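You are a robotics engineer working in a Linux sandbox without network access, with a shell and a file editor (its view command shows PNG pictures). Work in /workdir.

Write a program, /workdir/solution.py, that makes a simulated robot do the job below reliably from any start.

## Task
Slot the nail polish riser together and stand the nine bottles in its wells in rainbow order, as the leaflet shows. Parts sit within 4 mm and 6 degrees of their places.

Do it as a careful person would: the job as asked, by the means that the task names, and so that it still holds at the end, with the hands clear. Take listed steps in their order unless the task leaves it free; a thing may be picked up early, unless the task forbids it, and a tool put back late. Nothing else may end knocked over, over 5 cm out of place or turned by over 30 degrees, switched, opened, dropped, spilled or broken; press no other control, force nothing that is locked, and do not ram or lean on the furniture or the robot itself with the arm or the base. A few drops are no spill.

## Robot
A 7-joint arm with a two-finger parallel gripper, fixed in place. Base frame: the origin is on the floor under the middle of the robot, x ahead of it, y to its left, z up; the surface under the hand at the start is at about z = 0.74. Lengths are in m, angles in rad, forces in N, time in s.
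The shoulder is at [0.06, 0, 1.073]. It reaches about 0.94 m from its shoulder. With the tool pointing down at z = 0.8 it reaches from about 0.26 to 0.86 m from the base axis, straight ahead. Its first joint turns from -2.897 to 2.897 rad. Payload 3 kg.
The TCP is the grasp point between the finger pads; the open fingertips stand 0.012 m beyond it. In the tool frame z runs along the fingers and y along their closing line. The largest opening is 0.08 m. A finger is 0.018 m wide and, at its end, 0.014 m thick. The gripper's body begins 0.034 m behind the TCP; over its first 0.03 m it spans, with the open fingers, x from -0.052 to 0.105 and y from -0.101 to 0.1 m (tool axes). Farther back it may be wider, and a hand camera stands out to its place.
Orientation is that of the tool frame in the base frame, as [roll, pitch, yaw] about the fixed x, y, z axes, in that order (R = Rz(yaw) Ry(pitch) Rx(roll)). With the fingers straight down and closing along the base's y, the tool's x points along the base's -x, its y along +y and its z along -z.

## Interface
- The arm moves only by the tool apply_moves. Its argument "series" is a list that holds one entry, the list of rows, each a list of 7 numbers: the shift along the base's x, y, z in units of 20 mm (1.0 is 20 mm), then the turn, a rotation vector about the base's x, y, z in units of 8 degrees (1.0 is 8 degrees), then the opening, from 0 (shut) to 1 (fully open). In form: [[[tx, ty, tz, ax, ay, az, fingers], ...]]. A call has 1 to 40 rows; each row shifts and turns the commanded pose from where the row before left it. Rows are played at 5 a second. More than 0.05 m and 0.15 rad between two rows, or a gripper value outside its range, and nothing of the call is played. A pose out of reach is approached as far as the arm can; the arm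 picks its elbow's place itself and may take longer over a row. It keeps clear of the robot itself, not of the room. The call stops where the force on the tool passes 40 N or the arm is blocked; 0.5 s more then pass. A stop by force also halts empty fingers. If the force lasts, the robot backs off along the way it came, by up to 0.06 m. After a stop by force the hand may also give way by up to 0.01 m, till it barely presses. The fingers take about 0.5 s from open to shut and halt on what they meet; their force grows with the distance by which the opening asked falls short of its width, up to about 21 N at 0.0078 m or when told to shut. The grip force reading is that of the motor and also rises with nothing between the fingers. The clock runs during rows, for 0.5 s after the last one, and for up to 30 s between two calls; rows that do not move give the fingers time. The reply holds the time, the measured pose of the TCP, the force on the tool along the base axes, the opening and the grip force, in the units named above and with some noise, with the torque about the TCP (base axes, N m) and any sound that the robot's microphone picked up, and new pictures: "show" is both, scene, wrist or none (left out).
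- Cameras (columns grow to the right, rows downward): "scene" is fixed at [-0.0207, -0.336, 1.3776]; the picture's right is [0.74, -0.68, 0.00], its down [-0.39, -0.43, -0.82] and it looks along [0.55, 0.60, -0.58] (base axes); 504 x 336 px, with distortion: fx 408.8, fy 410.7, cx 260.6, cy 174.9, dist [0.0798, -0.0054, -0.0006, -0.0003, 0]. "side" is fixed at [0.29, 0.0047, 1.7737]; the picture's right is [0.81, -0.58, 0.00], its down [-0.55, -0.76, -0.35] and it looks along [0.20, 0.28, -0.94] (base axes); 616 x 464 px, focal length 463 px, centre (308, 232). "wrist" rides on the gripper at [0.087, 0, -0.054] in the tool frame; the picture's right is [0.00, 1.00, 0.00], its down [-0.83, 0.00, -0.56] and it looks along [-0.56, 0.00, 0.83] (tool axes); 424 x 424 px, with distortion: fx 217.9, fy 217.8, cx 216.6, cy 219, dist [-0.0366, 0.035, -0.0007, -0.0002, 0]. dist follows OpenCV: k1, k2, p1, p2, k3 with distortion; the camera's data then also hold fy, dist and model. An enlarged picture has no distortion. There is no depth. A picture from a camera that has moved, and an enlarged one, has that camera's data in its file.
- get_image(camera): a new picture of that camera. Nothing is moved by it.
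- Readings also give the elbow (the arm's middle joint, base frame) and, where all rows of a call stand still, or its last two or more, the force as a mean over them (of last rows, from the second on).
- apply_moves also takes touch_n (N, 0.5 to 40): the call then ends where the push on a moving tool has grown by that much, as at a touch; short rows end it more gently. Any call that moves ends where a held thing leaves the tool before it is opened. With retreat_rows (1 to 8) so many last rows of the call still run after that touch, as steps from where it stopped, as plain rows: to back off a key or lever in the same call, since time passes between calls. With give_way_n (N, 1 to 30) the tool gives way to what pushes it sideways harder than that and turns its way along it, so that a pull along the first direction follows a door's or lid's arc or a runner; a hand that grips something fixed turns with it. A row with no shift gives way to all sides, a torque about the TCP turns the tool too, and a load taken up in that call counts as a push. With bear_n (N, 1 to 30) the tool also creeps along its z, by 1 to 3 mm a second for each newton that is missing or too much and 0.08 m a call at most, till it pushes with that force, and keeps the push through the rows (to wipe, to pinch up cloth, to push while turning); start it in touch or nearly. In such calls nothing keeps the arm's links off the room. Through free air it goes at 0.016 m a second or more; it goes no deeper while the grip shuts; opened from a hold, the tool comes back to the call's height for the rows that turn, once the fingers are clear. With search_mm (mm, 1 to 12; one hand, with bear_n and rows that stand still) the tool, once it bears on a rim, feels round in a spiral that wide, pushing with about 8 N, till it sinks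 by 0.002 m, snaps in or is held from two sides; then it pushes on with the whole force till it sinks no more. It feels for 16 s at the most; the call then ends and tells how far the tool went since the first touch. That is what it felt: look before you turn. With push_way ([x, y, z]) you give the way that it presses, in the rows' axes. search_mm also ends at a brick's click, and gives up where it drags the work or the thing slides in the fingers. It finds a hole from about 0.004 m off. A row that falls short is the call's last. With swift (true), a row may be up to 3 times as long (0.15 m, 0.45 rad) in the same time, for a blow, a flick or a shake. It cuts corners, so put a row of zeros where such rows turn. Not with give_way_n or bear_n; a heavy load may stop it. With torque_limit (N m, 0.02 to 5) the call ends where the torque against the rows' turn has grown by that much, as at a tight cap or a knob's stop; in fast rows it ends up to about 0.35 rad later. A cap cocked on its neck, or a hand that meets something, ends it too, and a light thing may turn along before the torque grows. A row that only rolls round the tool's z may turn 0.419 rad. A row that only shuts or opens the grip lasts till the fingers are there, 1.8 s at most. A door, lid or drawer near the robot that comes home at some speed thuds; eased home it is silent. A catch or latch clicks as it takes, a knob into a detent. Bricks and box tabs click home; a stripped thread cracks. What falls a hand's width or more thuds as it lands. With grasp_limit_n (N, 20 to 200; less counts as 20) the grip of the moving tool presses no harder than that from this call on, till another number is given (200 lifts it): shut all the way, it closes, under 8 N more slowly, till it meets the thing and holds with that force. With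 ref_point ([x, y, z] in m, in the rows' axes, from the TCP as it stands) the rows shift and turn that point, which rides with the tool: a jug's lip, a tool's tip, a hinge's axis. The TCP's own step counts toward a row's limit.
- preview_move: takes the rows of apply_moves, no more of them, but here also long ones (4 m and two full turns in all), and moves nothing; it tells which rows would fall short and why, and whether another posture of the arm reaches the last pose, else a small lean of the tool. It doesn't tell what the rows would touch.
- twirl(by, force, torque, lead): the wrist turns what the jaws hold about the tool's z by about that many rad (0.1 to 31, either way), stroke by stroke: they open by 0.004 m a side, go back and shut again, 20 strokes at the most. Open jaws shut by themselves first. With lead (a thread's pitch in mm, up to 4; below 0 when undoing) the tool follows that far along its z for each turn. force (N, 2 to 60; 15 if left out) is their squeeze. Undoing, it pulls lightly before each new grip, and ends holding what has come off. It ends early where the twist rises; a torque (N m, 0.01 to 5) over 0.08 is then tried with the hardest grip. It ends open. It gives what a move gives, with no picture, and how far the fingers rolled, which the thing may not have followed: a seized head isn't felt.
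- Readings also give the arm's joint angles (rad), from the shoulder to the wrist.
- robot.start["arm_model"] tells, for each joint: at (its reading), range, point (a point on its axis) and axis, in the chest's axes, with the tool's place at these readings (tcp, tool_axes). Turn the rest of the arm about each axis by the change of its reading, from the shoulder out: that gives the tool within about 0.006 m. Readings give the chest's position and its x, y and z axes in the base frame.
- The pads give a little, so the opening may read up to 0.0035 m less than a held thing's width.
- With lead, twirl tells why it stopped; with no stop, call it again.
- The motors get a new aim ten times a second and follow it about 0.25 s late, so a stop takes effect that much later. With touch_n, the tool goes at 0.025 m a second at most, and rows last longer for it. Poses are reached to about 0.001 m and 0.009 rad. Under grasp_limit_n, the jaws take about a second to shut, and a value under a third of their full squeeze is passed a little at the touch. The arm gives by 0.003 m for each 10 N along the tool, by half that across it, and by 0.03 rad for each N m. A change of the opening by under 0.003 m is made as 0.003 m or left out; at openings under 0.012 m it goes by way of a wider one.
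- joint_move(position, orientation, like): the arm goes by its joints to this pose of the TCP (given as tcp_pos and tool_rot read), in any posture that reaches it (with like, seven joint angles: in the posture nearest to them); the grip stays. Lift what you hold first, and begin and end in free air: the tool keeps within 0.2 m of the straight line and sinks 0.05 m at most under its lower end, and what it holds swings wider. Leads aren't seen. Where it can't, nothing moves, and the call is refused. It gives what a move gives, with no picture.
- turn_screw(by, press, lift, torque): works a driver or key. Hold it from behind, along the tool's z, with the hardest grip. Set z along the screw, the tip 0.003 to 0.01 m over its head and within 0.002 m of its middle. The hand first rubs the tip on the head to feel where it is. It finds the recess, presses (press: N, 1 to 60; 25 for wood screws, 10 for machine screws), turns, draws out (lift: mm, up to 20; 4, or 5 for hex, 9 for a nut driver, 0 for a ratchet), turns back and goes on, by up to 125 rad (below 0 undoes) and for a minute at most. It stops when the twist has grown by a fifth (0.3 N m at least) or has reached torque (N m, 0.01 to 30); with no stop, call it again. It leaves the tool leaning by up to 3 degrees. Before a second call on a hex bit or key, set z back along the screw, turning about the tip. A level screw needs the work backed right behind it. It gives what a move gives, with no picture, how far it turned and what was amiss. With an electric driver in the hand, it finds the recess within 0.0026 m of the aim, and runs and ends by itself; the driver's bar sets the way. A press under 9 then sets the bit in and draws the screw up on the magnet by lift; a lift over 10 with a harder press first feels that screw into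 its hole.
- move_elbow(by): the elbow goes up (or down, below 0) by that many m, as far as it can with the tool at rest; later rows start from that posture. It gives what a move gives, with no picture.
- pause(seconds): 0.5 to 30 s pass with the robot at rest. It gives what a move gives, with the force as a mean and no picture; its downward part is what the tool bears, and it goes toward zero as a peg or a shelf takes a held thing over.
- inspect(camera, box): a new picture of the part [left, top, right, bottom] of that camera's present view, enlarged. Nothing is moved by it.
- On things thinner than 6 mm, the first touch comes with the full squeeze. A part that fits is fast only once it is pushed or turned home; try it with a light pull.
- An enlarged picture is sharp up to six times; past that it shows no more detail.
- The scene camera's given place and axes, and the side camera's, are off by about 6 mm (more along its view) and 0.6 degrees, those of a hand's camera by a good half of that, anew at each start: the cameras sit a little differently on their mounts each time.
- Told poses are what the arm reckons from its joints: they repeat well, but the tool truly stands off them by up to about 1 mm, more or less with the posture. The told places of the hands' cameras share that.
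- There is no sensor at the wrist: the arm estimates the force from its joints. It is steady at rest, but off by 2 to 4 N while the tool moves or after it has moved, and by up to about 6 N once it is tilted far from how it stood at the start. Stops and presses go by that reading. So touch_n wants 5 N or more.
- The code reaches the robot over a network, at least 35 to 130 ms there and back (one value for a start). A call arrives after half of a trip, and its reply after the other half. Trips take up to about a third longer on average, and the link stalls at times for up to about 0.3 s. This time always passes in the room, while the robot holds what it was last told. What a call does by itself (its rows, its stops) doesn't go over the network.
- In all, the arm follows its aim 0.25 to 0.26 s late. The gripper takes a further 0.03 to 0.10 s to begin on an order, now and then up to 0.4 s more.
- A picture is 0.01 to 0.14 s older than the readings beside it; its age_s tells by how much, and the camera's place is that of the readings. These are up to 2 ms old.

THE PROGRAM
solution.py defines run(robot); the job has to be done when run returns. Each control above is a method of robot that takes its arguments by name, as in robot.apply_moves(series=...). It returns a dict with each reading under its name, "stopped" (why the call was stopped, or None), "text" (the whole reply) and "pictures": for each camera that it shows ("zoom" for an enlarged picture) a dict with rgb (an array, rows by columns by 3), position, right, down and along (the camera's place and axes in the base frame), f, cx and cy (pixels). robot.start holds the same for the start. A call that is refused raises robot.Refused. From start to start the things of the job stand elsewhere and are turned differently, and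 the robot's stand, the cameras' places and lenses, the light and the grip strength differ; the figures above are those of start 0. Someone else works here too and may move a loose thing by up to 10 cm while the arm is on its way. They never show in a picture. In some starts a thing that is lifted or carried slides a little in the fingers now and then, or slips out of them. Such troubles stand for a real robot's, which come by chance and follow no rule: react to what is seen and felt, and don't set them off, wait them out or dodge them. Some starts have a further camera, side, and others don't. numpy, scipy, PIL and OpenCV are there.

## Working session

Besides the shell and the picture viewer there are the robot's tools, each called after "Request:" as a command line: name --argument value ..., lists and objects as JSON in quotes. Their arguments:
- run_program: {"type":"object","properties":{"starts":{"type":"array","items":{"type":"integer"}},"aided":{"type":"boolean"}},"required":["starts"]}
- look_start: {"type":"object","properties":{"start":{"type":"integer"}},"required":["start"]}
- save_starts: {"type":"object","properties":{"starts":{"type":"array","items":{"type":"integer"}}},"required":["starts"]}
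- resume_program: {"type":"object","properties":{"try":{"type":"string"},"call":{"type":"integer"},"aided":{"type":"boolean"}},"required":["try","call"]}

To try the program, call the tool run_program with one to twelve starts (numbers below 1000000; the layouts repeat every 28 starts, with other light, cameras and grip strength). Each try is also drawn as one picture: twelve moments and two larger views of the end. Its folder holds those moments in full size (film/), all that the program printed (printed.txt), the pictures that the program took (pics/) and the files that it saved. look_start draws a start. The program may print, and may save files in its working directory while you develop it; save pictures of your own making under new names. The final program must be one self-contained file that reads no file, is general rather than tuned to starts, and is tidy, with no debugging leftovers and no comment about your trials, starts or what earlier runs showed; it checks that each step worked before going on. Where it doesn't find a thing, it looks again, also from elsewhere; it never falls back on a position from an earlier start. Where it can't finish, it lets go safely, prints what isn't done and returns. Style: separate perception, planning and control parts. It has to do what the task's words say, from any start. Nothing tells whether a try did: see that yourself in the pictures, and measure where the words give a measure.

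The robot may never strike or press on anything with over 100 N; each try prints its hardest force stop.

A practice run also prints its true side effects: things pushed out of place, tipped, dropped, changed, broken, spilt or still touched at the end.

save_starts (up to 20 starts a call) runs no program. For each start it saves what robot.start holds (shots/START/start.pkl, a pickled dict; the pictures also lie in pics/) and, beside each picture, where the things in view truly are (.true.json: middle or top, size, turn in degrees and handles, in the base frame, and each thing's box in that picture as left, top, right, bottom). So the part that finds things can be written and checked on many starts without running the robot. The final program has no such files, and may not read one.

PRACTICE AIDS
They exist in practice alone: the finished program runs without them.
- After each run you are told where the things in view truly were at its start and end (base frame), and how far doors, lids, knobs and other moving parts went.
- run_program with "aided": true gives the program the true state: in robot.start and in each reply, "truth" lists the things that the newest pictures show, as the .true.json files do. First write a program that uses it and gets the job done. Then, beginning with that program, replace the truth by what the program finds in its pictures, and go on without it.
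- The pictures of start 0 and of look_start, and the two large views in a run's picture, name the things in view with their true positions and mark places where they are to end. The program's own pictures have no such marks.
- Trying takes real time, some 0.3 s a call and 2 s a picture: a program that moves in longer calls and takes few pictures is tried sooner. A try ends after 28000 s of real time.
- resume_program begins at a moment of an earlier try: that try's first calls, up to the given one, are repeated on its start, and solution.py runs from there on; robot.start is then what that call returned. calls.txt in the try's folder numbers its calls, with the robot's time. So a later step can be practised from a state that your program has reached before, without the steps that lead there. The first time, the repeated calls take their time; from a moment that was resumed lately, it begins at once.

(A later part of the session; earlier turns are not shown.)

```bash
cd /workdir && cat src/40_reach.py src/45_plan.py src/60_control.py
```

```text
# ======================================================================================
# Planning
# ======================================================================================

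class Reach:
    """The arm's kinematics with the elbow up, to tell which poses it reaches with room to spare."""

    def __init__(self, start):
        model = start["arm_model"]
        chest = frame_of(start["chest position"], *start["chest axes"])
        self.at = np.array(model["at"])
        self.points = moved(chest, model["point"])
        self.axes = unit(model["axis"]) @ chest[:3, :3].T
        self.tool = chest @ frame_of(model["tcp"], *model["tool_axes"])
        self.low, self.high = np.array(model["range"]).T
        self.low += (0.2, 0.15, 0.3, 0.55, 0.3, 0.15, 0.08)
        self.high -= (0.2, 0.15, 0.3, 0.08, 0.3, 0.2, 0.08)

    def forward(self, joints):
        """For each row of joint angles: the tool's pose, and every joint's place and axis."""
        chain = np.tile(np.eye(4), (len(joints), 1, 1))
        points, axes = [], []
        for point, axis, angles in zip(self.points, self.axes, (joints - self.at).T):
            points.append(chain[:, :3, :3] @ point + chain[:, :3, 3])
            axes.append(chain[:, :3, :3] @ axis)
            step = np.tile(np.eye(4), (len(joints), 1, 1))
            step[:, :3, :3] = Rotation.from_rotvec(np.outer(angles, axis)).as_matrix()
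            step[:, :3, 3] = point - step[:, :3, :3] @ point
            chain = chain @ step
        return chain @ self.tool, np.stack(points, 1), np.stack(axes, 1)

    def solve(self, poses):
        """For each pose: the least spare joint travel (below zero if out of reach), and the joints' places."""
        poses = np.array(poses)
        bearings = np.arctan2(poses[:, 1, 3], poses[:, 0, 3])
        joints = np.tile([0, 0.3, 0, 1.9, 0, 1.1, 0.0], (len(poses), 1))
        joints[:, 0] = bearings
        joints[:, 6] = bearings - np.array([tool_angles(pose)[0] for pose in poses])
        damping = np.diag([3e-4, 3e-4, 6e-3, 3e-4, 6e-4, 3e-4, 3e-4])
        for _ in range(30):
            tools, points, axes = self.forward(joints)
            turns = Rotation.from_matrix(poses[:, :3, :3] @ tools[:, :3, :3].transpose(0, 2, 1)).as_rotvec()
            errors = np.hstack([poses[:, :3, 3] - tools[:, :3, 3], 0.3 * turns])
            if np.abs(errors).max() < 1 * MM:
                break
            rates = np.concatenate([np.cross(axes, tools[:, None, :3, 3] - points), 0.3 * axes], -1)
            steps = np.linalg.solve(rates @ rates.transpose(0, 2, 1) + damping, rates @ errors[..., None])
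            joints += np.clip(steps[..., 0], -0.35, 0.35)
        spare = np.minimum(joints - self.low, self.high - joints).min(1)
        spare = np.minimum(spare, 4 * (np.linalg.norm(points[:, 4, :2], axis=1) - 0.25))    # wrist from the body
        return np.where(np.abs(errors).max(1) < 3 * MM, spare, -1.0), points


HOVER = 80 * MM                     # the hand looks at a part, or at its place, from this far above it
CRUISE_Z = FELT_Z + BOTTLE_HEIGHT + 15 * MM    # fingers and load cross the table at this height at least
ROOMY = 12 * MM                     # more clearance than this is no better


class Space:
    """Tells how far the hand, the arm and a load stay from the given things and from the surroundings."""

    def __init__(self, world, things):
        self.world = world
        self.points = np.vstack([moved(thing.pose, thing.shape.skin) for thing in things] + [np.zeros((0, 3))])

    def near(self, point, radius):
        return self.points[(np.abs(self.points - point) < radius).all(1)]

    def hand(self, tool, opening):
        solids = hand_solids(round(opening / MM))
        corners = moved(tool, np.vstack([solid.corners for solid in solids]))
        if room_at(corners, self.world.floor).min() < 0.9 * MM:
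            return -1.0
        local = moved(inverse(tool), self.points)
        local = local[(np.abs(local[:, :2]) < 0.14).all(1) & (local[:, 2] < 0.045)]
        gaps = [solid.gap(local).min(initial=np.inf) for solid in solids]
        return min(*gaps, room_at(corners, [self.world.leaflet]).min() - 8 * MM)

    def forearm(self, joints):
        along = np.linspace(joints[3], joints[4], 6)
        gaps = [np.linalg.norm(self.near(point, 0.1) - point, axis=1).min(initial=np.inf) for point in along]
        return min(*gaps, room_at(along, self.world.floor + [self.world.leaflet]).min()) - 75 * MM

    def load(self, part):
        return min(room_at(self.near(part.middle, part.shape.radius + 30 * MM), [part]).min(initial=np.inf),
                   room_at(moved(part.pose, part.shape.corners), [self.world.leaflet]).min())


@dataclass(eq=False)
class Grip:
    """A way to hold a part: the hand's pose in the part's frame, the width between the pads, and a cost."""
    pose: np.ndarray
    width: float
    cost: float


def tip_grip(edge, heading, pitch, width, cost):
    """A slanted grip with the fingertips' lower edge at this point; in mm and degrees."""
    pose = tool_pose((0, 0, 0), heading * DEG, pitch * DEG)
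    return Grip(shifted(pose, (np.array(edge) - pose[:3, :3] @ (-9, 0, 12)) * MM), width * MM, cost)


def panel_grips():
    """By the faces of the high end; or, lying flat, by the sides of the highest tab."""
    standing = [Grip(tool_pose((0, y * MM, z * MM), heading * DEG, pitch * DEG), 8 * MM, cost + abs(pitch) / 30)
                for y, z, heading, cost in ((36, 74, 90, 0), (50, 78, 90, 0.5), (36, 74, -90, 2))
                for pitch in (0, -15, 15, -30, 30)]
    return standing + [tip_grip((side * depth, 50, z), heading, pitch, 16, 5 - depth)
                       for side, heading in ((-1, 180), (1, 0)) for depth in (2.8, 1.5, 0.2)
                       for pitch, z in ((-45, 92.5), (-55, 95.5), (-62, 98.7), (-90, 103.5))]


def shelf_grips():
    """Across its width from above; or slantwise by an end, to stand it on the other one and so turn it over."""
    level = [Grip(tool_pose((x * MM, 0, BOARD + abs(pitch) / 15 * MM), 0, pitch * DEG), 46 * MM, (x / 45) ** 2 + abs(pitch) / 30)
             for x in (0, -20, 20, -40, 40, -60, 60, -85, 85) for pitch in (0, -12, 12, -24, 24, -36, 36)]
    by_end = [tip_grip((96, 0, z), heading, pitch, 46, 7) for z, heading, pitch in ((2.5, 0, 45), (13.5, 180, -135))]
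    on_edge = [Grip(pose_of(UP * BOARD / 2, (side * np.pi / 2, 0, 0)) @ tip_grip((96, 0, 0), 0, 45, 0, 0).pose, BOARD, 7)
               for side in (-1, 1)]
    return level + by_end + on_edge


def bottle_grips():
    """By the cap, from above or at a slant that lets it be picked up lying and put down standing; or by the body."""
    steep = [Grip(tool_pose((0, 0, 68 * MM), 0, pitch * DEG), 17.5 * MM, abs(pitch) / 30) for pitch in (0, -10, 10, -22, 22)]
    slanted = [Grip(tool_pose((np.sign(pitch) * 3 * MM, 0, 65 * MM), 0, pitch * DEG), 17.5 * MM, 1)
               for pitch in (-35, 35, -42, 42, -50, 50, -58, 58, -66, 66)]
    return steep + slanted + [Grip(tool_pose((0, 0, 22 * MM), 0, pitch * DEG), 30 * MM, 3) for pitch in (-90, 90)]


GRIPS = {PANEL: panel_grips(), SHELF: shelf_grips(), BOTTLE: bottle_grips()}
# The ways to set a part down: as it goes into the riser, and in between when it has to be turned for that.
UPRIGHT = {shape: [flat_pose(0, 0, 0, yaw * DEG) for yaw in range(0, turn, 45)]
           for shape, turn in ((PANEL, 360), (SHELF, 180), (BOTTLE, 45))}
SIDEWAYS = {shape: [flat_pose(0, 0, 0, yaw * DEG) @ resting(shape, 0, side) for yaw in range(0, 360, 45) for side in sides]
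            for shape, sides in ((PANEL, (-90, 90)), (SHELF, (90,)), (BOTTLE, (90,)))}


@dataclass
class Stance:
    """The hand at a part: the part's pose, the hand's pose, how far the fingers open there, and a cost."""
    part: np.ndarray
    tool: np.ndarray
    opening: float
    cost: float


def best_stance(reach, space, poses, grip, margins):
    """Of the part's (cost, pose) pairs, the one at which the hand has this grip most easily; None if it can't."""
    options = []
    for cost, pose in poses:
        tool = pose @ grip.pose
        lean = np.arccos(np.clip(-tool[2, 2], -1, 1))
        if lean < 68 * DEG and abs(tool[2, 1]) < 0.2:
            options.append((cost + lean / (60 * DEG) + 5 * abs(tool[2, 1]), pose, tool))
    if not options:
        return None
    spare, joints = reach.solve([shifted(tool, UP * lift) for lift in (0, HOVER) for _, _, tool in options])
    spare = spare.reshape(2, -1).min(0)
    costs = np.array([option[0] for option in options]) + 2 * ramp(spare, 0.25, 0)
    best = None
    for i in [i for i in np.argsort(costs) if spare[i] > 0][:60]:
        if best and costs[i] >= best.cost:
            break
        _, pose, tool = options[i]
        rooms = [min(space.hand(tool, grip.width + 2 * margin), margin + 4 * MM) for margin in margins]
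        opening = grip.width + 2 * margins[np.argmax(rooms)]
        room = min(max(rooms), space.forearm(joints[i]))
        if room > 1.5 * MM:
            room = min(room, *(space.hand(shifted(tool, UP * lift), opening) for lift in (15 * MM, 35 * MM, 60 * MM)))
        cost = costs[i] + 3 * ramp(room, min(ROOMY, max(margins) + 4 * MM), 0) ** 2
        if room > 1.5 * MM and (best is None or cost < best.cost):
            best = Stance(pose, tool, opening, cost)
    return best


def spun(shape, poses):
    """The (cost, pose) pairs with all their twins; a twin costs the more, the farther it is turned."""
    turning = 0.3 * (shape is BOTTLE)
    return [(cost + turning * (1 - twin[0, 0]), pose @ twin) for cost, pose in poses for twin in twins(shape)]


def pick_stance(reach, space, part, grip):
    pose = part.pose
    if part.shape is BOTTLE:
        heading = yaw_of(pose[:3, 2] if tilt_of(pose) > 5 * DEG else pose[:3, 3])
        pose = aligned(BOTTLE, pose, flat_pose(0, 0, 0, heading))
    return best_stance(reach, space, spun(part.shape, [(0, pose)]), grip, np.array([8, 6, 4, 2.5]) * MM)


def put_stance(reach, space, shape, goals, grip):
    return best_stance(reach, space, spun(shape, goals), grip, [4 * MM])


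@dataclass
class Move:
    """A part's way, in one grip, from where it is to its place or else to a free spot."""
    part: Thing
    grip: Grip
    pick: Stance
    put: Stance
    cost: float
    place: Place = None

    def call_off(self):
        """Sends the part back to where it came from."""
        self.place, self.put.part = None, self.pick.part


def plan_move(reach, part, goals, space, tried=()):
    """The easiest move of the part to one of the (cost, pose) goals, or None."""
    lifted = [space.load(part.at(shifted(part.pose, UP * lift))) for lift in (0, 10 * MM, 25 * MM, 50 * MM)]
    if min(lifted) < min(lifted[0], 0) - 2.5 * MM:
        return None
    best = None
    costs = {grip: grip.cost + 0.3 * tried.count((part.name, grip)) ** 2 for grip in GRIPS[part.shape]}
    for grip, cost in sorted(costs.items(), key=lambda entry: entry[1]):
        limit = best.cost if best else np.inf
        pick = pick_stance(reach, space, part, grip) if cost < limit else None
        put = put_stance(reach, space, part.shape, goals, grip) if pick and cost + pick.cost < limit else None
        if put and cost + pick.cost + put.cost < limit:
            best = Move(part, grip, pick, put, cost + pick.cost + put.cost)
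    return best


def free_spots(world, part, rests=UPRIGHT, away_from=None):
    """(cost, pose) pairs at which the part can be set down on the felt or the table, well clear of all else."""
    grid = Grid(world.felt, (-0.44, 0.44), (-0.34, 0.14), 20 * MM)
    spots = grid.points(0).reshape(-1, 3)
    radii = np.linalg.norm(spots[:, :2], axis=1)
    spots = spots[(radii > 0.38) & (radii < 0.74)]
    if away_from is not None:
        spots = spots[np.linalg.norm((spots - away_from.middle)[:, :2], axis=1) > 0.17]
    places = []
    for rest in rests[part.shape]:
        turned = flat_pose(0, 0, 0, yaw_of(world.felt[:3, 0])) @ rest
        outline = spots[:, None] + moved(turned, part.shape.skin[::len(part.shape.skin) // 40]) * (1, 1, 0)
        inset = (FELT_HALF - np.abs(moved(inverse(world.felt), outline)[..., :2])).min(-1)
        on_felt, on_table = inset.min(1) > 12 * MM, inset.max(1) < -12 * MM
        room = room_at(outline + UP * (FELT_Z + 8 * MM), world.things(without=[part])).min(1)
        room = np.minimum(room, room_at(outline + UP * (FELT_Z + 8 * MM), [world.base]).min(1) - 35 * MM)
        room = np.minimum(room, moved(inverse(world.felt), outline)[..., 1].min(1) - TABLE_Y[0])
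        for i in np.flatnonzero((on_felt | on_table) & (room > 30 * MM)):
            pose = shifted(turned, spots[i] + UP * (FELT_Z if on_felt[i] else TABLE_Z))
            places.append((2 * ramp(room[i], 0.09, 0.03) + 2 * distance(pose, part.pose) + 0.3 * on_table[i], pose))
    chosen = []
    for cost, pose in sorted(places, key=lambda place: place[0]):
        if all(distance(pose, other) > 70 * MM or not np.allclose(pose[:3, :3], other[:3, :3]) for _, other in chosen):
            chosen.append((cost, pose))
            if len(chosen) == 12 + 3 * len(rests[part.shape]):
                break
    return chosen


def poses_between(a, b, stride, swing):
    """Poses from after `a` to `b`, at most `stride` and about `swing` apart, turning within the wrist's range."""
    start, end = tool_angles(a), tool_angles(b)
    count = int(max(1, np.ceil(distance(a, b) / stride), np.ceil(np.abs(end - start).sum() / swing)))
    return [tool_pose(a[:3, 3] + t * (b[:3, 3] - a[:3, 3]), *(start + t * (end - start)))
            for t in np.arange(1, count + 1) / count]


class Planner:
    """Chooses what to move next and by which way, from what the world model holds."""

    def __init__(self, reach, world):
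        self.reach, self.world = reach, world
        self.tried = []     # the (part name, grip) pairs used so far; the same again costs more

    def space(self, *without):
        return Space(self.world, self.world.things(without=without))

    def open_places(self):
        """The empty places of the leaflet's first step that isn't done."""
        for step in (PLACES[:2], PLACES[2:3], PLACES[3:4], PLACES[4:5], PLACES[5:8], PLACES[8:11], PLACES[11:]):
            if places := [place for place in step if not self.world.occupant(place)]:
                return places
        return []

    def next_move(self):
        """The next move of the job, a move that makes it possible, or None."""
        tasks = [(part, place) for place in self.open_places() for part in self.world.loose() if place.takes(part)]
        move = self.out_of_the_way() if len(self.world.riser()) == 1 else None
        if move is None:
            moves = [self.into_place(part, place, self.space(part)) for part, place in tasks]
            move = min(filter(None, moves), key=lambda move: move.cost, default=None)
        for part, place in tasks:
            move = move or self.regrip(part, place, self.space(part)) or self.unblock(part, place)
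        return move

    def seat_for(self, part, place):
        """The place's seat as a list of goals, which is empty while a loose part lies in the way."""
        seat = self.world.seat(place)
        in_the_way = [other for other in self.world.loose() if other is not part
                      and any(gap_between(part.at(shifted(seat, UP * lift)), other) < 0 for lift in (0, 40 * MM))]
        return [] if in_the_way else [(0, seat)]

    def into_place(self, part, place, space):
        move = plan_move(self.reach, part, self.seat_for(part, place), space, self.tried)
        if move:
            move.place = place
        return move

    def set_aside(self, part, space, away_from=None):
        return plan_move(self.reach, part, free_spots(self.world, part, away_from=away_from), space, self.tried)

    def regrip(self, part, place, space):
        """A move to a free spot from which the part can go on; it may have to be laid another way first."""
        onward = self.space(part)
        spots = [spot for spot in free_spots(self.world, part) if self.into_place(part.at(spot[1]), place, onward)]
        move = plan_move(self.reach, part, spots, space, self.tried)
        if move is None and tilt_of(part.pose) > 20 * DEG:
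            turned = [spot for spot in free_spots(self.world, part, SIDEWAYS)
                      if plan_move(self.reach, part.at(spot[1]), spots[:4], onward)]
            move = plan_move(self.reach, part, turned, space, self.tried)
        return move

    def unblock(self, part, place):
        """A move that takes away a loose part which keeps the hand from this one."""
        loose = [other for other in self.world.loose() if other is not part]
        bare = self.space(part, *loose)
        wish = self.into_place(part, place, bare) or self.regrip(part, place, bare)
        if wish is None:
            return None

        def room(other):
            space = Space(self.world, [other])
            return min(space.hand(wish.pick.tool, wish.pick.opening), space.hand(wish.put.tool, wish.put.opening),
                       space.load(part.at(shifted(part.pose, UP * 20 * MM))), space.load(part.at(wish.put.part)))

        for other in sorted(loose, key=room):
            move = self.set_aside(other, self.space(other), part) if room(other) < 40 * MM else None
            if move:
                return move
        return None

    def out_of_the_way(self):
        """A move for a part that would be much harder to get at once the riser stands beside it, or None."""
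        def effort(part, things):
            space = Space(self.world, things)
            stances = ((grip, pick_stance(self.reach, space, part, grip)) for grip in GRIPS[part.shape])
            return min((grip.cost + stance.cost for grip, stance in stances if stance), default=np.inf)

        base = self.world.base
        for part in self.world.loose():
            if part.shape is not PANEL and gap_between(part, base) < 0.1:
                before = PLACES[:4] if part.shape is SHELF else [place for place in PLACES if place.name != part.name]
                riser = [Thing(place.name, place.shape, base.pose @ place.pose) for place in before]
                if effort(part, [base] + riser) > effort(part, [base]) + 3:
                    if move := self.set_aside(part, self.space(part)):
                        return move
        return None

    def put_down(self, move):
        """Plans the second half of the move anew for the way its part is really held. Returns whether there is one."""
        world, space = self.world, self.space()
        grip = Grip(inverse(world.hold), move.grip.width, 0)
        goals = self.seat_for(move.part, move.place) if move.place else [(0, move.put.part)]
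        put = put_stance(self.reach, space, move.part.shape, goals, grip)
        if put is None or not (move.place or space.load(move.part.at(put.part)) > 10 * MM):
            return self.put_away(move)
        move.put = put
        return True

    def put_away(self, move):
        """Sends the held part to a free spot instead. Returns whether there is one."""
        part, grip = move.part, Grip(inverse(self.world.hold), move.grip.width, 0)
        spots = free_spots(self.world, part) + [(3 + cost, pose) for cost, pose in free_spots(self.world, part, SIDEWAYS)]
        put = put_stance(self.reach, self.space(), part.shape, spots, grip)
        move.place, move.put = None, put or move.put
        return put is not None

    def are_free(self, poses, opening, margin):
        """For each pose, whether the arm reaches it and stays this far from everything, also a little lower."""
        space = self.space()
        spare, joints = self.reach.solve(poses)
        for pose, travel, links in zip(poses, spare, joints):
            lower = shifted(pose, -UP * 15 * MM)
            load = self.world.load(lower)
            yield (travel > -0.05 and min(space.hand(lower, opening), space.forearm(links)) > margin
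                   and (load is None or min(space.load(load), lowest_of(load) - FELT_Z) > margin))

    def path(self, start, end, opening):
        """Waypoints that lead up, across and down to `end`, as low as is safe; None if no height will do."""
        load = self.world.load(start)
        hanging = start[2, 3] - lowest_of(load) if load else 20 * MM
        lowest = CRUISE_Z + hanging if distance(start, end) > 30 * MM else 0
        middle = (start[:3, 3] + end[:3, 3]) / 2
        detour = tool_pose((*unit(middle[:2]) * 0.52, 0), (tool_angles(start)[0] + tool_angles(end)[0]) / 2)
        for corners in ([start, end], [start, detour, end]):
            for height in np.arange(max(start[2, 3], end[2, 3], lowest), 1.25, 15 * MM):
                level = [shifted(pose, UP * (height - pose[2, 3])) for pose in corners]
                poses = [pose for a, b in zip(level, level[1:]) for pose in poses_between(a, b, 30 * MM, 0.2)]
                if all(self.are_free(poses, opening, 8 * MM)):
                    return level + [end]
        return None

    def viewpoint(self, eye, target, away, heading, pitch):
        """A pose of the hand near this heading and pitch with `target` this far ahead of its camera, or None."""
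        options = sorted(itertools.product((0, -30, 30, -60, 60), (0, -10, 10, -20, 20, -32, 32)),
                         key=lambda change: abs(change[0]) / 2 + abs(change[1]))
        poses = [tool_pose((0, 0, 0), heading + turn * DEG, pitch + lean * DEG) for turn, lean in options]
        poses = [shifted(pose, target - moved(pose @ eye, UP * away)) for pose in poses]
        poses = [pose for pose, spare in zip(poses, self.reach.solve(poses)[0]) if spare > 0.05 and pose[2, 3] > TABLE_Z + 0.17]
        return next(itertools.compress(poses, self.are_free(poses, OPEN, 30 * MM)), None) if poses else None


# ======================================================================================
# Control
# ======================================================================================

class Arm:
    """Moves the hand, works the fingers and takes pictures with the hand's camera."""

    def __init__(self, robot):
        self.robot = robot
        self.note(robot.start)
        self.aim, self.opening = self.pose, OPEN
        picture = robot.start["pictures"]["wrist"]
        self.camera = Camera()
        self.eye = inverse(self.pose) @ camera_pose(picture)
        self.frame_size = np.array(np.shape(picture["rgb"])[1::-1])
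        self.lens = picture["f"], np.array([picture["cx"], picture["cy"]])

    def note(self, reply):
        self.pose = pose_of(reply["tcp_pos"], Rotation.from_euler("xyz", reply["tool_rot"]).as_rotvec())
        self.width = reply["width"]

    def play(self, poses, **options):
        """Runs through these poses, one to a row. Returns why the arm stopped short, or None."""
        for first in range(0, len(poses), 40):
            rows = []
            for pose in poses[first:first + 40]:
                shift = (pose[:3, 3] - self.aim[:3, 3]) / (20 * MM)
                turn = turn_of(pose[:3, :3] @ self.aim[:3, :3].T) / (8 * DEG)
                rows.append([*map(float, shift), *map(float, turn), float(self.opening / OPEN)])
                self.aim = pose
            reply = self.robot.apply_moves(series=[rows], **options)
            self.note(reply)
            if reply["stopped"] or distance(self.pose, self.aim) > 6 * MM:
                self.aim = self.pose
                return reply["stopped"] or "the hand fell short"
        # The commanded pose is only known through the measured one, so the belief in it is eased toward that.
        self.aim = shifted(self.aim, 0.35 * (self.pose - self.aim)[:3, 3])
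        return None

    def follow(self, waypoints, stride=40 * MM, **options):
        """Goes through the waypoints in straight lines, with a short halt at each."""
        poses = [self.aim]
        for waypoint in waypoints:
            if not np.allclose(waypoint, poses[-1], atol=1e-5):
                poses += poses_between(poses[-1], waypoint, stride, 0.13) + [waypoint]
        return self.play(poses[1:], **options)

    def feel(self, waypoints, force=10, stride=10 * MM):
        """As `follow`, but slowly, and only till the hand meets this much resistance."""
        return self.follow(waypoints, stride, touch_n=force)

    def set_fingers(self, opening):
        self.opening = min(opening, OPEN)
        self.play([self.aim] * 3)

    def wait(self, seconds):
        self.note(self.robot.pause(seconds=seconds))

    def look(self, load, zoom=1.0, toward=None):
        """A view, enlarged about the point `toward` as far as the frame allows. `load(tool)` is what the hand holds."""
        f, middle = self.lens
        if toward is not None:
            local = moved(inverse(self.pose @ self.eye), toward)
            middle = middle + f * local[:2] / local[2]
        half = self.frame_size / 2 / zoom
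        middle = np.clip(middle, half, self.frame_size - half)
        corners = [float(value) for value in (*(middle - half), *(middle + half))]
        picture = self.robot.inspect(camera="wrist", box=corners)["pictures"]["zoom"]
        self.pose = camera_pose(picture) @ inverse(self.eye)
        return View(picture, self.camera, self.pose, self.width, load(self.pose))
```

```bash
cd /workdir && cat dev/trace.py dev/tr.py dev/ed.py dev/sum.py dev/shows.py; nproc; free -g; ls runs | tail -30
```

```text
# ---- dev tracing (not part of the final program) ----
import pickle as _pickle, time as _time, sys as _sys, traceback as _tb
_plain_run = run
def run(robot):
    LOG = []; T0 = _time.time(); state = dict(n=0, clock=0, truth=None, job=None, pic=0)
    trace = open('trace.txt', 'w')
    def note(*a): print('%4d %5.0f' % (state['n'], state['clock']), *a, file=trace, flush=True)
    class Proxy:
        start = robot.start; Refused = robot.Refused
        def __getattr__(s, k):
            f = getattr(robot, k)
            def g(**kw):
                r = f(**kw); state['n'] += 1; state['clock'] = r.get('clock', state['clock'])
                if k == 'inspect': state['truth'] = r.get('truth'); state['pic'] = state['n']
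                if r.get('stopped') and (kw.get('touch_n') not in (6, 7, 14) or r.get('width') < 0.002): note('   stop:', r['stopped'], 'w', r.get('width'), 'F', r.get('wrist_force'))
                if 'sound' in r.get('text', '').lower() or 'heard' in r.get('text', '').lower(): note('   text:', [l for l in r['text'].split('\n') if 'sound' in l.lower() or 'heard' in l.lower()])
                return r
            return g
    SH = {'riser base': BASE, 'stepped side panel': PANEL, 'riser shelf': SHELF, 'polish bottle': BOTTLE}
    def err(th):
        tr = [t for t in (state['truth'] or []) if SH.get(t['name']) is th.shape]
        if not tr: return ''
        t = min(tr, key=lambda t: np.linalg.norm(th.middle - t['centre']))
        return 'err %s tilt %.1f/%s' % (((th.middle - t['centre']) / MM).round(1), tilt_of(th.pose) / DEG, t.get('tilt'))
    def rel(a, b):
        d = inverse(a) @ b; return np.r_[d[:3, 3] / MM, turn_of(d) / DEG].round(1)
    np.set_printoptions(suppress=True, linewidth=200)
    def wrap(cls, name, before=None, after=None):
        f = getattr(cls, name)
        def g(self, *a, **k):
            c = before(self, *a, **k) if before else None
            r = f(self, *a, **k)
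            if after: after(self, r, c, *a, **k)
            return r
        setattr(cls, name, g)
    def snap():
        w = state['job'].world
        return dict(felt=w.felt, things=[(t.name, t.pose.copy(), t.lost) for t in [w.base] + w.parts], held=w.held and w.held.name, hold=w.hold,
                    clutter={k: (t.pose, t.shape.corners.min(0), t.shape.corners.max(0)) for k, t in w.clutter.items()})
    def looked(self, v, c, *a, **k):
        v.n = state['pic']
        who = [f.name for f in _tb.extract_stack() if f.name not in ('g', 'looked', 'look', 'close_look')][-1]
        LOG.append(dict(n=v.n, who=who, tool=v.tool, width=self.width, truth=state['truth'], world=snap(), mount=self.camera.mount, grey=self.camera.grey))
    wrap(Job, '__init__', before=lambda s, r: state.update(job=s))
    wrap(Arm, 'look', after=looked)
    G = globals(); plain_fit = G['fit']
    def fit2(*a, **k):
        state['fit'] = r = plain_fit(*a, **k); return r
    G['fit'] = fit2
    def fs(): return 'm %.2f n %d' % (state['fit'].match, state['fit'].count)
    wrap(World, 'measure', before=lambda s, p, *a, **k: p.pose, after=lambda s, r, c, p, v, sp, doubt=1: note('  measure', p.name, r, fs(), rel(c, p.pose), err(p)) if (r is False and doubt) or (len(v) == 1 and r and 'review' not in [f.name for f in _tb.extract_stack()]) else None)
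    wrap(World, 'measure_riser', before=lambda s, *a: s.base.pose, after=lambda s, r, c, v, sp: note('  riser', r, fs(), rel(c, s.base.pose), err(s.base)))
    wrap(World, 'measure_hold', before=lambda s, v: s.hold, after=lambda s, r, c, v: note('  hold', r, fs(), rel(np.eye(4), s.hold @ inverse(c)), err(s.held)))
    wrap(World, 'find', after=lambda s, r, c, *a, **k: note('find -> missing', [t.name for t in s.missing()]))
    wrap(Lookout, 'survey', after=lambda s, r, c: note('surveyed; mount', rel(np.eye(4), s.arm.camera.mount), 'real %.0fs' % (_time.time() - T0)))
    wrap(Handler, 'pick', before=lambda s, m: note('PICK', m.part.name, '->', m.place and m.place.name, 'cost %.1f' % m.cost, 'at', m.part.middle.round(3), 'tilt %.0f' % (tilt_of(m.part.pose) / DEG), 'pick', (tool_angles(m.pick.tool) / DEG).round(), 'put', (tool_angles(m.put.tool) / DEG).round(), 'open %.0f' % (m.pick.opening / MM), 'real %.0fs' % (_time.time() - T0)))
    wrap(Handler, 'carry', before=lambda s, m: note('PUT', m.part.name, '->', m.place and m.place.name))
    wrap(Handler, 'press', after=lambda s, r, c, seat, off, f: note('  PRESS', f, 'height %.1f' % (r / MM), rel(seat, aligned(s.world.held.shape, s.world.held.pose, seat))))
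    wrap(Job, 'recover', before=lambda s: note('SETBACK', _sys.exc_info()[1]))
    try:
        _plain_run(Proxy())
    except Exception:
        note(_tb.format_exc()); print(_tb.format_exc()[-1500:])
    import resource; note('END real %.0fs cpu %.0fs mem %d' % (_time.time() - T0, _time.process_time(), resource.getrusage(0).ru_maxrss / 1024))
    _pickle.dump(dict(log=LOG, end=snap(), start={k: v for k, v in robot.start.items() if k != 'pictures'}), open('trace.pkl', 'wb'))
from lib import *
import json
def trace(run):
    d=glob.glob('/workdir/runs/%s'%run)[0]; T=pickle.load(open(d+'/trace.pkl','rb')); T['dir']=d
    T['by']={l['n']:l for l in T['log']}
    for l,f in zip(T['log'],sorted(glob.glob(d+'/pics/*_zoom.png'),key=lambda f:int(f.split('/')[-1].split('_')[0]))): l['file']=f[:-4]
    return T
def world_of(sn):
    W=World(sn['felt'])
    for t,(n,p,lost) in zip([W.base]+W.parts,sn['things']): t.pose,t.lost=frame_of(p[:3,3],*p[:3,:3].T),lost
    for k,(p,lo,hi) in sn['clutter'].items():
        W.clutter[k]=Thing(k,HOLDER if k=='holder' else Shape([box(*zip(lo/MM,hi/MM),12)]),p)
    W.held=next((t for t in W.parts if t.name==sn['held']),None); W.hold=sn['hold']
    W.by={t.name:t for t in [W.base]+W.parts}
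    return W
def pic(T,n,kind='zoom'):
    f=T['by'][n]['file']; p=json.load(open(f+'.json')); p['rgb']=cv2.imread(f+'.png')[...,::-1].copy(); return p
def view(T,n,W=None,cam=None):
    l=T['by'][n]; W=W or world_of(l['world']); last=T['log'][-1]
    v=View(pic(T,n),cam or Camera(last['mount'],last['grey']),l['tool'],l['width'],W.load(l['tool'])); v.truth=l['truth']; v.n=n
    return v,W
def sub(p,a,b,n=1):
    p='/workdir/src/'+p if '/' not in p else p
    s=open(p).read(); assert s.count(a)>=1,(p,a); assert n!=1 or s.count(a)==1,('ambiguous',p,a); open(p,'w').write(s.replace(a,b))
def between(p,a,b,new):
    p='/workdir/src/'+p if '/' not in p else p
    s=open(p).read(); i=s.index(a); j=s.index(b,i) if b else len(s); open(p,'w').write(s[:i]+new+s[j:])
import sys,re,glob
import numpy as np
for d in sorted(glob.glob('/workdir/runs/%s*/trace.txt'%sys.argv[1])):
    out=[];cur=None;n=0
    for l in open(d):
        w=l.split()
        if ' PICK ' in l:
            m=re.search(r'PICK (.*) -> (.*) cost',l); cur=['%s@%s'%(m.group(1).replace(' ','')+('' if m.group(2)!='None' else '>park'),w[0])]; out.append(cur)
        elif cur is None: continue
        elif ' PRESS ' in l: cur.append('%.0f'%float(w[5]))
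        elif ' hold ' in l:
            v=np.array(re.search(r'\[(.*?)\]',l).group(1).split(),float)
            if w[3]=='False': cur.append('F')
            elif np.linalg.norm(v[:3])>2.5 or np.linalg.norm(v[3:])>2.5: cur.append('S%.0f/%.0f'%(np.linalg.norm(v[:3]),np.linalg.norm(v[3:])))
        elif 'SETBACK' in l: cur.append('DROP' if 'left the tool' in l else 'X')
    print(d.split('/')[-2][4:],len(out),'picks;',' '.join(c[0]+'['+' '.join(c[1:14])+']' for c in out if len(c)!=2 or not c[1].lstrip('-').isdigit())[:520])
import sys; sys.path.insert(0,'/workdir/dev')
from tr import *
# shows.py o|p scale cols run:n,n run:n ...
over=sys.argv[1]=='o'; k=float(sys.argv[2]); ims=[]; labs=[]
for a in sys.argv[4:]:
    run,ns=a.split(':'); T=trace(run); keys=[l['n'] for l in T['log']]
    for n in map(int,ns.split(',')):
        n=min(x for x in keys if x>=n); v,W=view(T,n); labs.append('%s:%d'%(run.split('start')[1],n))
        if over:
            nxt=T['by'][keys[min(keys.index(n)+1,len(keys)-1)]]['world']
            if W.held and nxt['held']: W.hold=nxt['hold']
            th=W.things()+([W.load(v.tool)] if W.held else [])
            ims.append(draw(v,[t for t in th if len(t.shape.edges)],W.things(),k=k,held=W.held and W.held.name))
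        else: ims.append(cv2.resize(v.rgb,None,fx=k,fy=k,interpolation=cv2.INTER_CUBIC))
sheet(ims,'/tmp/v/s.png',int(sys.argv[3]),labs); print('ok')
2
               total        used        free      shared  buff/cache   available
Mem:               3           0           3           0           0           3
Swap:              0           0           0
010_start7
010_start70
011_start0
012_start0
013_start0
014_start0
014_start1
014_start4
015_start0
015_start1
015_start2
015_start3
015_start5
015_start6
015_start7
015_start9
016_start3
017_start0
018_start0
018_start1
018_start10
018_start13
018_start14
018_start18
018_start24
018_start3
018_start4
018_start5
018_start6
018_start8
```

```bash
cd /workdir && awk '$1>=255' runs/018_start0/trace.txt | cut -c1-220 | head -90
```

```text
 257   427   hold True m 0.66 n 63 [-0.4  0.   0.1 -0.1 -0.6 -0. ] err [-1.4  2.7  2.4] tilt 1.6/0
 257   427   PRESS 7 height 4.6 [-0.6 -0.3  4.6 -0.1 -1.2 -0. ]
 259   428   hold True m 0.67 n 63 [ 0.3  0.  -0.5 -0.  -1.6 -0. ] err [-0.8  2.4  2.3] tilt 2.2/0
 259   428   PRESS 14 height 4.5 [-0.8  0.4  4.5  0.1 -1.8 -0. ]
 260   430 SETBACK teal won't go into its place
 261   434 PUT teal -> None
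 263   438   hold True m 0.80 n 84 [-0.8 -0.1  0.7  0.1  0.4  0. ] err [-2.3 -0.7  1.5] tilt 0.4/1
 265   442   hold True m 0.71 n 87 [-0.6  0.1  0.3 -0.1  0.7 -0.1] err [-1.8 -1.   0.7] tilt 0.3/1
 269   448   measure teal True m 0.89 n 137 [ 0.8 -0.3 -0.7 -0.2  0.2  0.1] err [-1.7 -1.   0.6] tilt 0.6/0
 269   448 PICK teal -> teal cost 2.0 at [0.364 0.126 0.78 ] tilt 1 pick [ 4. 21.  0.] put [-82.  22.  -0.] open 34 real 1783s
 271   451   measure teal True m 0.89 n 139 [-0.2  0.7 -0.5  0.   0.   0. ] err [-1.9 -0.4  0.1] tilt 0.0/0
 273   456   measure teal True m 0.78 n 137 [-0.1  0.  -0.6  0.   0.   0. ] err [-2.  -0.3 -0.5] tilt 0.0/0
 275   459    stop: stopped in row 3: the held thing left the tool; the commanded pose is now the measured one w 0.0 F [1.4, 0.0, 0.0]
 275   459 SETBACK stopped in row 3: the held thing left the tool; the commanded pose is now the measured one
 280   470   riser True m 0.63 n 1751 [ 0.1 -1.6  0.1  0.1  0.3  0.1] err [-0.4 -0.9 -1. ] tilt 0.3/0
 280   470   measure shelf 3 False m 0.60 n 179 [ 0.  0.  0. -0.  0. -0.] err [-0.9 -0.7 -1.8] tilt 0.5/0
 280   470 find -> missing ['shelf 3']
 290   515   riser True m 0.60 n 4901 [-0.5 -0.4 -0.2  0.   0.  -0. ] err [-0.9 -1.3 -1.2] tilt 0.2/0
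 290   515 find -> missing ['shelf 3']
 300   565   riser True m 0.66 n 4167 [ 0.1  0.8 -0.6  0.1  0.2  0. ] err [-0.7 -0.5 -1.8] tilt 0.2/0
 300   565 find -> missing ['shelf 3']
 310   612   riser True m 0.64 n 5035 [-0.5 -0.2  0.5 -0.  -0.1  0. ] err [-1.3 -0.6 -1.3] tilt 0.2/0
 310   612 find -> missing ['shelf 3']
 314   652   riser True m 0.66 n 2187 [ 0.7 -0.6 -0.9 -0.2 -0.2 -0.2] err [-0.6 -1.3 -2.2] tilt 0.4/0
 314   652 find -> missing ['shelf 3']
 324   699   riser True m 0.65 n 4420 [-0.   0.5  0.5  0.3 -0.   0. ] err [-0.6 -0.8 -1.7] tilt 0.1/0
 324   699 find -> missing ['shelf 3']
 334   748   riser True m 0.66 n 4278 [ 0.3  0.5 -0.2  0.   0.2  0. ] err [-0.3 -0.3 -1.9] tilt 0.1/0
 334   748 find -> missing ['shelf 3']
 344   796   riser True m 0.65 n 5032 [-0.7 -0.3  0.3 -0.1 -0.   0.1] err [-1.  -0.5 -1.6] tilt 0.1/0
 344   796   measure panel 2 False m 0.50 n 247 [ 0.  0.  0.  0.  0. -0.] err [-1.1 -0.1 -1.5] tilt 2.0/0
 344   796   measure shelf 2 False m 0.61 n 485 [ 0.  0.  0. -0.  0. -0.] err [-0.8 -0.2 -2.1] tilt 0.4/0
 344   796 find -> missing ['panel 2', 'shelf 2', 'shelf 3']
 344   796 SETBACK the next part can't be seen or can't be got at
 348   836   riser True m 0.67 n 2375 [ 0.5  0.1 -0.9  0.  -0.2 -0.1] err [-0.5 -0.5 -2.5] tilt 0.1/0
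 348   836   measure panel 1 False m 0.46 n 287 [-0. -0.  0.  0. -0.  0.] err [-0.   0.6 -2.9] tilt 1.0/0
 348   836 find -> missing ['shelf 2', 'shelf 3']
 358   883   riser True m 0.66 n 3932 [ 0.2  0.   0.6  0.3  0.  -0.2] err [-0.3 -0.6 -1.9] tilt 0.2/0
 358   883   measure panel 1 False m 0.03 n 611 [ 0. -0.  0. -0.  0. -0.] err [ 54.4 277.8  42.7] tilt 101.4/0
 358   883 find -> missing ['shelf 2', 'shelf 3']
 368   932   riser True m 0.67 n 3718 [ 0.2  0.3 -0.  -0.1  0.1  0.2] err [ 0.  -0.3 -1.9] tilt 0.1/0
 368   932   measure panel 1 False m 0.25 n 245 [ 0. -0. -0. -0. -0.  0.] err [-133.3 -493.2    9.2] tilt 26.2/0
 368   932   measure panel 2 False m 0.07 n 207 [ 0. -0.  0.  0. -0. -0.] err [  57.  -380.7   18.3] tilt 65.8/0
 368   932 find -> missing ['panel 1', 'panel 2', 'shelf 2', 'shelf 3']
 377   977 SETBACK the hand fell short
 381   986   riser True m 0.70 n 213 [ 0.6  1.6  0.  -0.2 -0.3 -0.2] err [ 0.7  1.3 -1.9] tilt 0.3/0
 381   986 find -> missing ['panel 1', 'panel 2']
 391  1034   riser True m 0.60 n 1778 [-1.7 -1.6  0.3  0.3  0.5  0.1] err [-1.1 -0.2 -1.6] tilt 0.3/0
 391  1034   measure shelf 2 False m 0.21 n 521 [ 0.  0. -0.  0. -0.  0.] err [-27.6 -43.6  39.9] tilt 31.2/0
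 391  1034   measure shelf 3 False m 0.15 n 420 [ 0.  0. -0. -0.  0.  0.] err [-63.3 -89.   69.5] tilt 31.3/0
 391  1034 find -> missing ['panel 1', 'panel 2']
 401  1086   riser True m 0.60 n 1598 [ 0.1  0.3 -0.1 -0.1  0.3 -0. ] err [-1.   0.1 -1.7] tilt 0.5/0
 401  1086   measure shelf 3 False m 0.06 n 416 [-0. -0.  0.  0. -0.  0.] err [134.2 111.3 -21.2] tilt 46.0/0
 401  1086 find -> missing ['panel 2', 'shelf 3']
 411  1136   riser True m 0.57 n 1958 [ 0.1 -0.4  0.4  0.1 -0.4  0.2] err [-1.  -0.2 -1.3] tilt 0.3/0
 411  1136   measure panel 1 False m 0.00 n 210 [ 0.  0.  0.  0.  0. -0.] err [ 30.2 331.3  71. ] tilt 65.1/0
 411  1136   measure shelf 1 False m 0.65 n 148 [ 0.  0.  0. -0.  0.  0.] err [-0.8 -0.6 -2. ] tilt 4.5/0
 411  1136 find -> missing ['panel 1', 'panel 2', 'shelf 1', 'shelf 3']
 415  1177   riser False m 0.47 n 248 [ 0.  0.  0. -0. -0.  0.] err [-1.  -0.2 -1.3] tilt 0.3/0
 415  1177 find -> missing ['base', 'panel 1', 'panel 2', 'shelf 1', 'shelf 3']
 425  1223 find -> missing ['shelf 1', 'shelf 3']
 435  1272   riser True m 0.62 n 3290 [-0.3  1.  -0.1  0.2  0.5  0.1] err [-0.3  0.3 -2.5] tilt 0.5/0
 435  1272   measure panel 1 False m 0.06 n 212 [ 0.  0.  0. -0.  0.  0.] err [  25.1 -391.2   15.9] tilt 63.0/0
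 435  1272   measure panel 2 False m 0.05 n 182 [ 0.  0.  0.  0. -0. -0.] err [  60.4 -380.4  -11. ] tilt 59.2/0
 435  1272 find -> missing ['shelf 1', 'shelf 3']
 445  1321   riser True m 0.60 n 4304 [-0.7 -0.8  0.5 -0.4  0.   0.1] err [-1.2 -0.4 -2. ] tilt 0.4/0
 445  1321   measure panel 1 False m 0.36 n 407 [ 0. -0.  0.  0.  0.  0.] err [  27.  -408.2   -3. ] tilt 85.9/0
 445  1321   measure panel 2 False m 0.19 n 364 [ 0.  0.  0. -0.  0. -0.] err [  43.  -429.5   34.5] tilt 87.7/0
 445  1321 find -> missing ['panel 1', 'panel 2', 'shelf 1', 'shelf 3']
 445  1321 SETBACK the next part can't be seen or can't be got at
 449  1359   riser True m 0.60 n 460 [ 0.6  0.1  1.2  0.3 -0.2 -0.1] err [-0.6 -0.3 -0.8] tilt 0.3/0
 449  1359 find -> missing []
 449  1359 SETBACK the next part can't be seen or can't be got at
 453  1398   riser True m 0.60 n 826 [ 0.7 -0.4 -1.5 -0.2 -0.2 -0. ] err [ 0.  -0.8 -2.3] tilt 0.0/0
 453  1398   measure panel 1 False m 0.11 n 194 [ 0.  0.  0.  0.  0. -0.] err [-70.6 109.5  -9.1] tilt 100.0/0
 453  1398   measure panel 2 False m 0.25 n 345 [ 0.  0.  0. -0. -0. -0.] err [-84.5   7.1  55.2] tilt 69.0/0
 453  1398 find -> missing []
 453  1398 SETBACK the next part can't be seen or can't be got at
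 457  1435   riser True m 0.63 n 994 [-0.2  0.6 -0.4  0.1  0.  -0. ] err [-0.1 -0.2 -2.7] tilt 0.2/0
 457  1435 find -> missing []
 457  1435 SETBACK the next part can't be seen or can't be got at
 461  1473   riser True m 0.64 n 995 [ 0.3  0.4  0.   0.2 -0.1 -0.1] err [ 0.3  0.1 -2.7] tilt 0.4/0
 461  1473   measure shelf 2 False m 0.57 n 107 [-0.  0.  0. -0. -0.  0.] err [-0.5 -1.8  0.8] tilt 1.6/0
 461  1473 find -> missing ['shelf 2']
 471  1520   riser True m 0.58 n 2127 [-0.5 -0.5  1.1 -0.1 -0.   0.1] err [-0.3 -0.3 -1.5] tilt 0.3/0
 471  1520   measure panel 1 False m 0.39 n 158 [ 0.  0.  0.  0. -0.  0.] err [   4.5 -347.1   39.5] tilt 92.9/0
 471  1520   measure panel 2 False m 0.07 n 499 [-0. -0.  0.  0. -0.  0.] err [ -52.  -322.2   26.2] tilt 124.0/0
 471  1520 find -> missing ['panel 2', 'shelf 2']
 481  1568   riser True m 0.59 n 1758 [-0.4  0.2 -0.3 -0.2  0.7 -0. ] err [-0.6 -0.  -1.8] tilt 0.5/0
 481  1568   measure panel 1 False m 0.21 n 323 [-0.  0.  0. -0. -0. -0.] err [-135.8 -489.7   16.6] tilt 24.1/0
```

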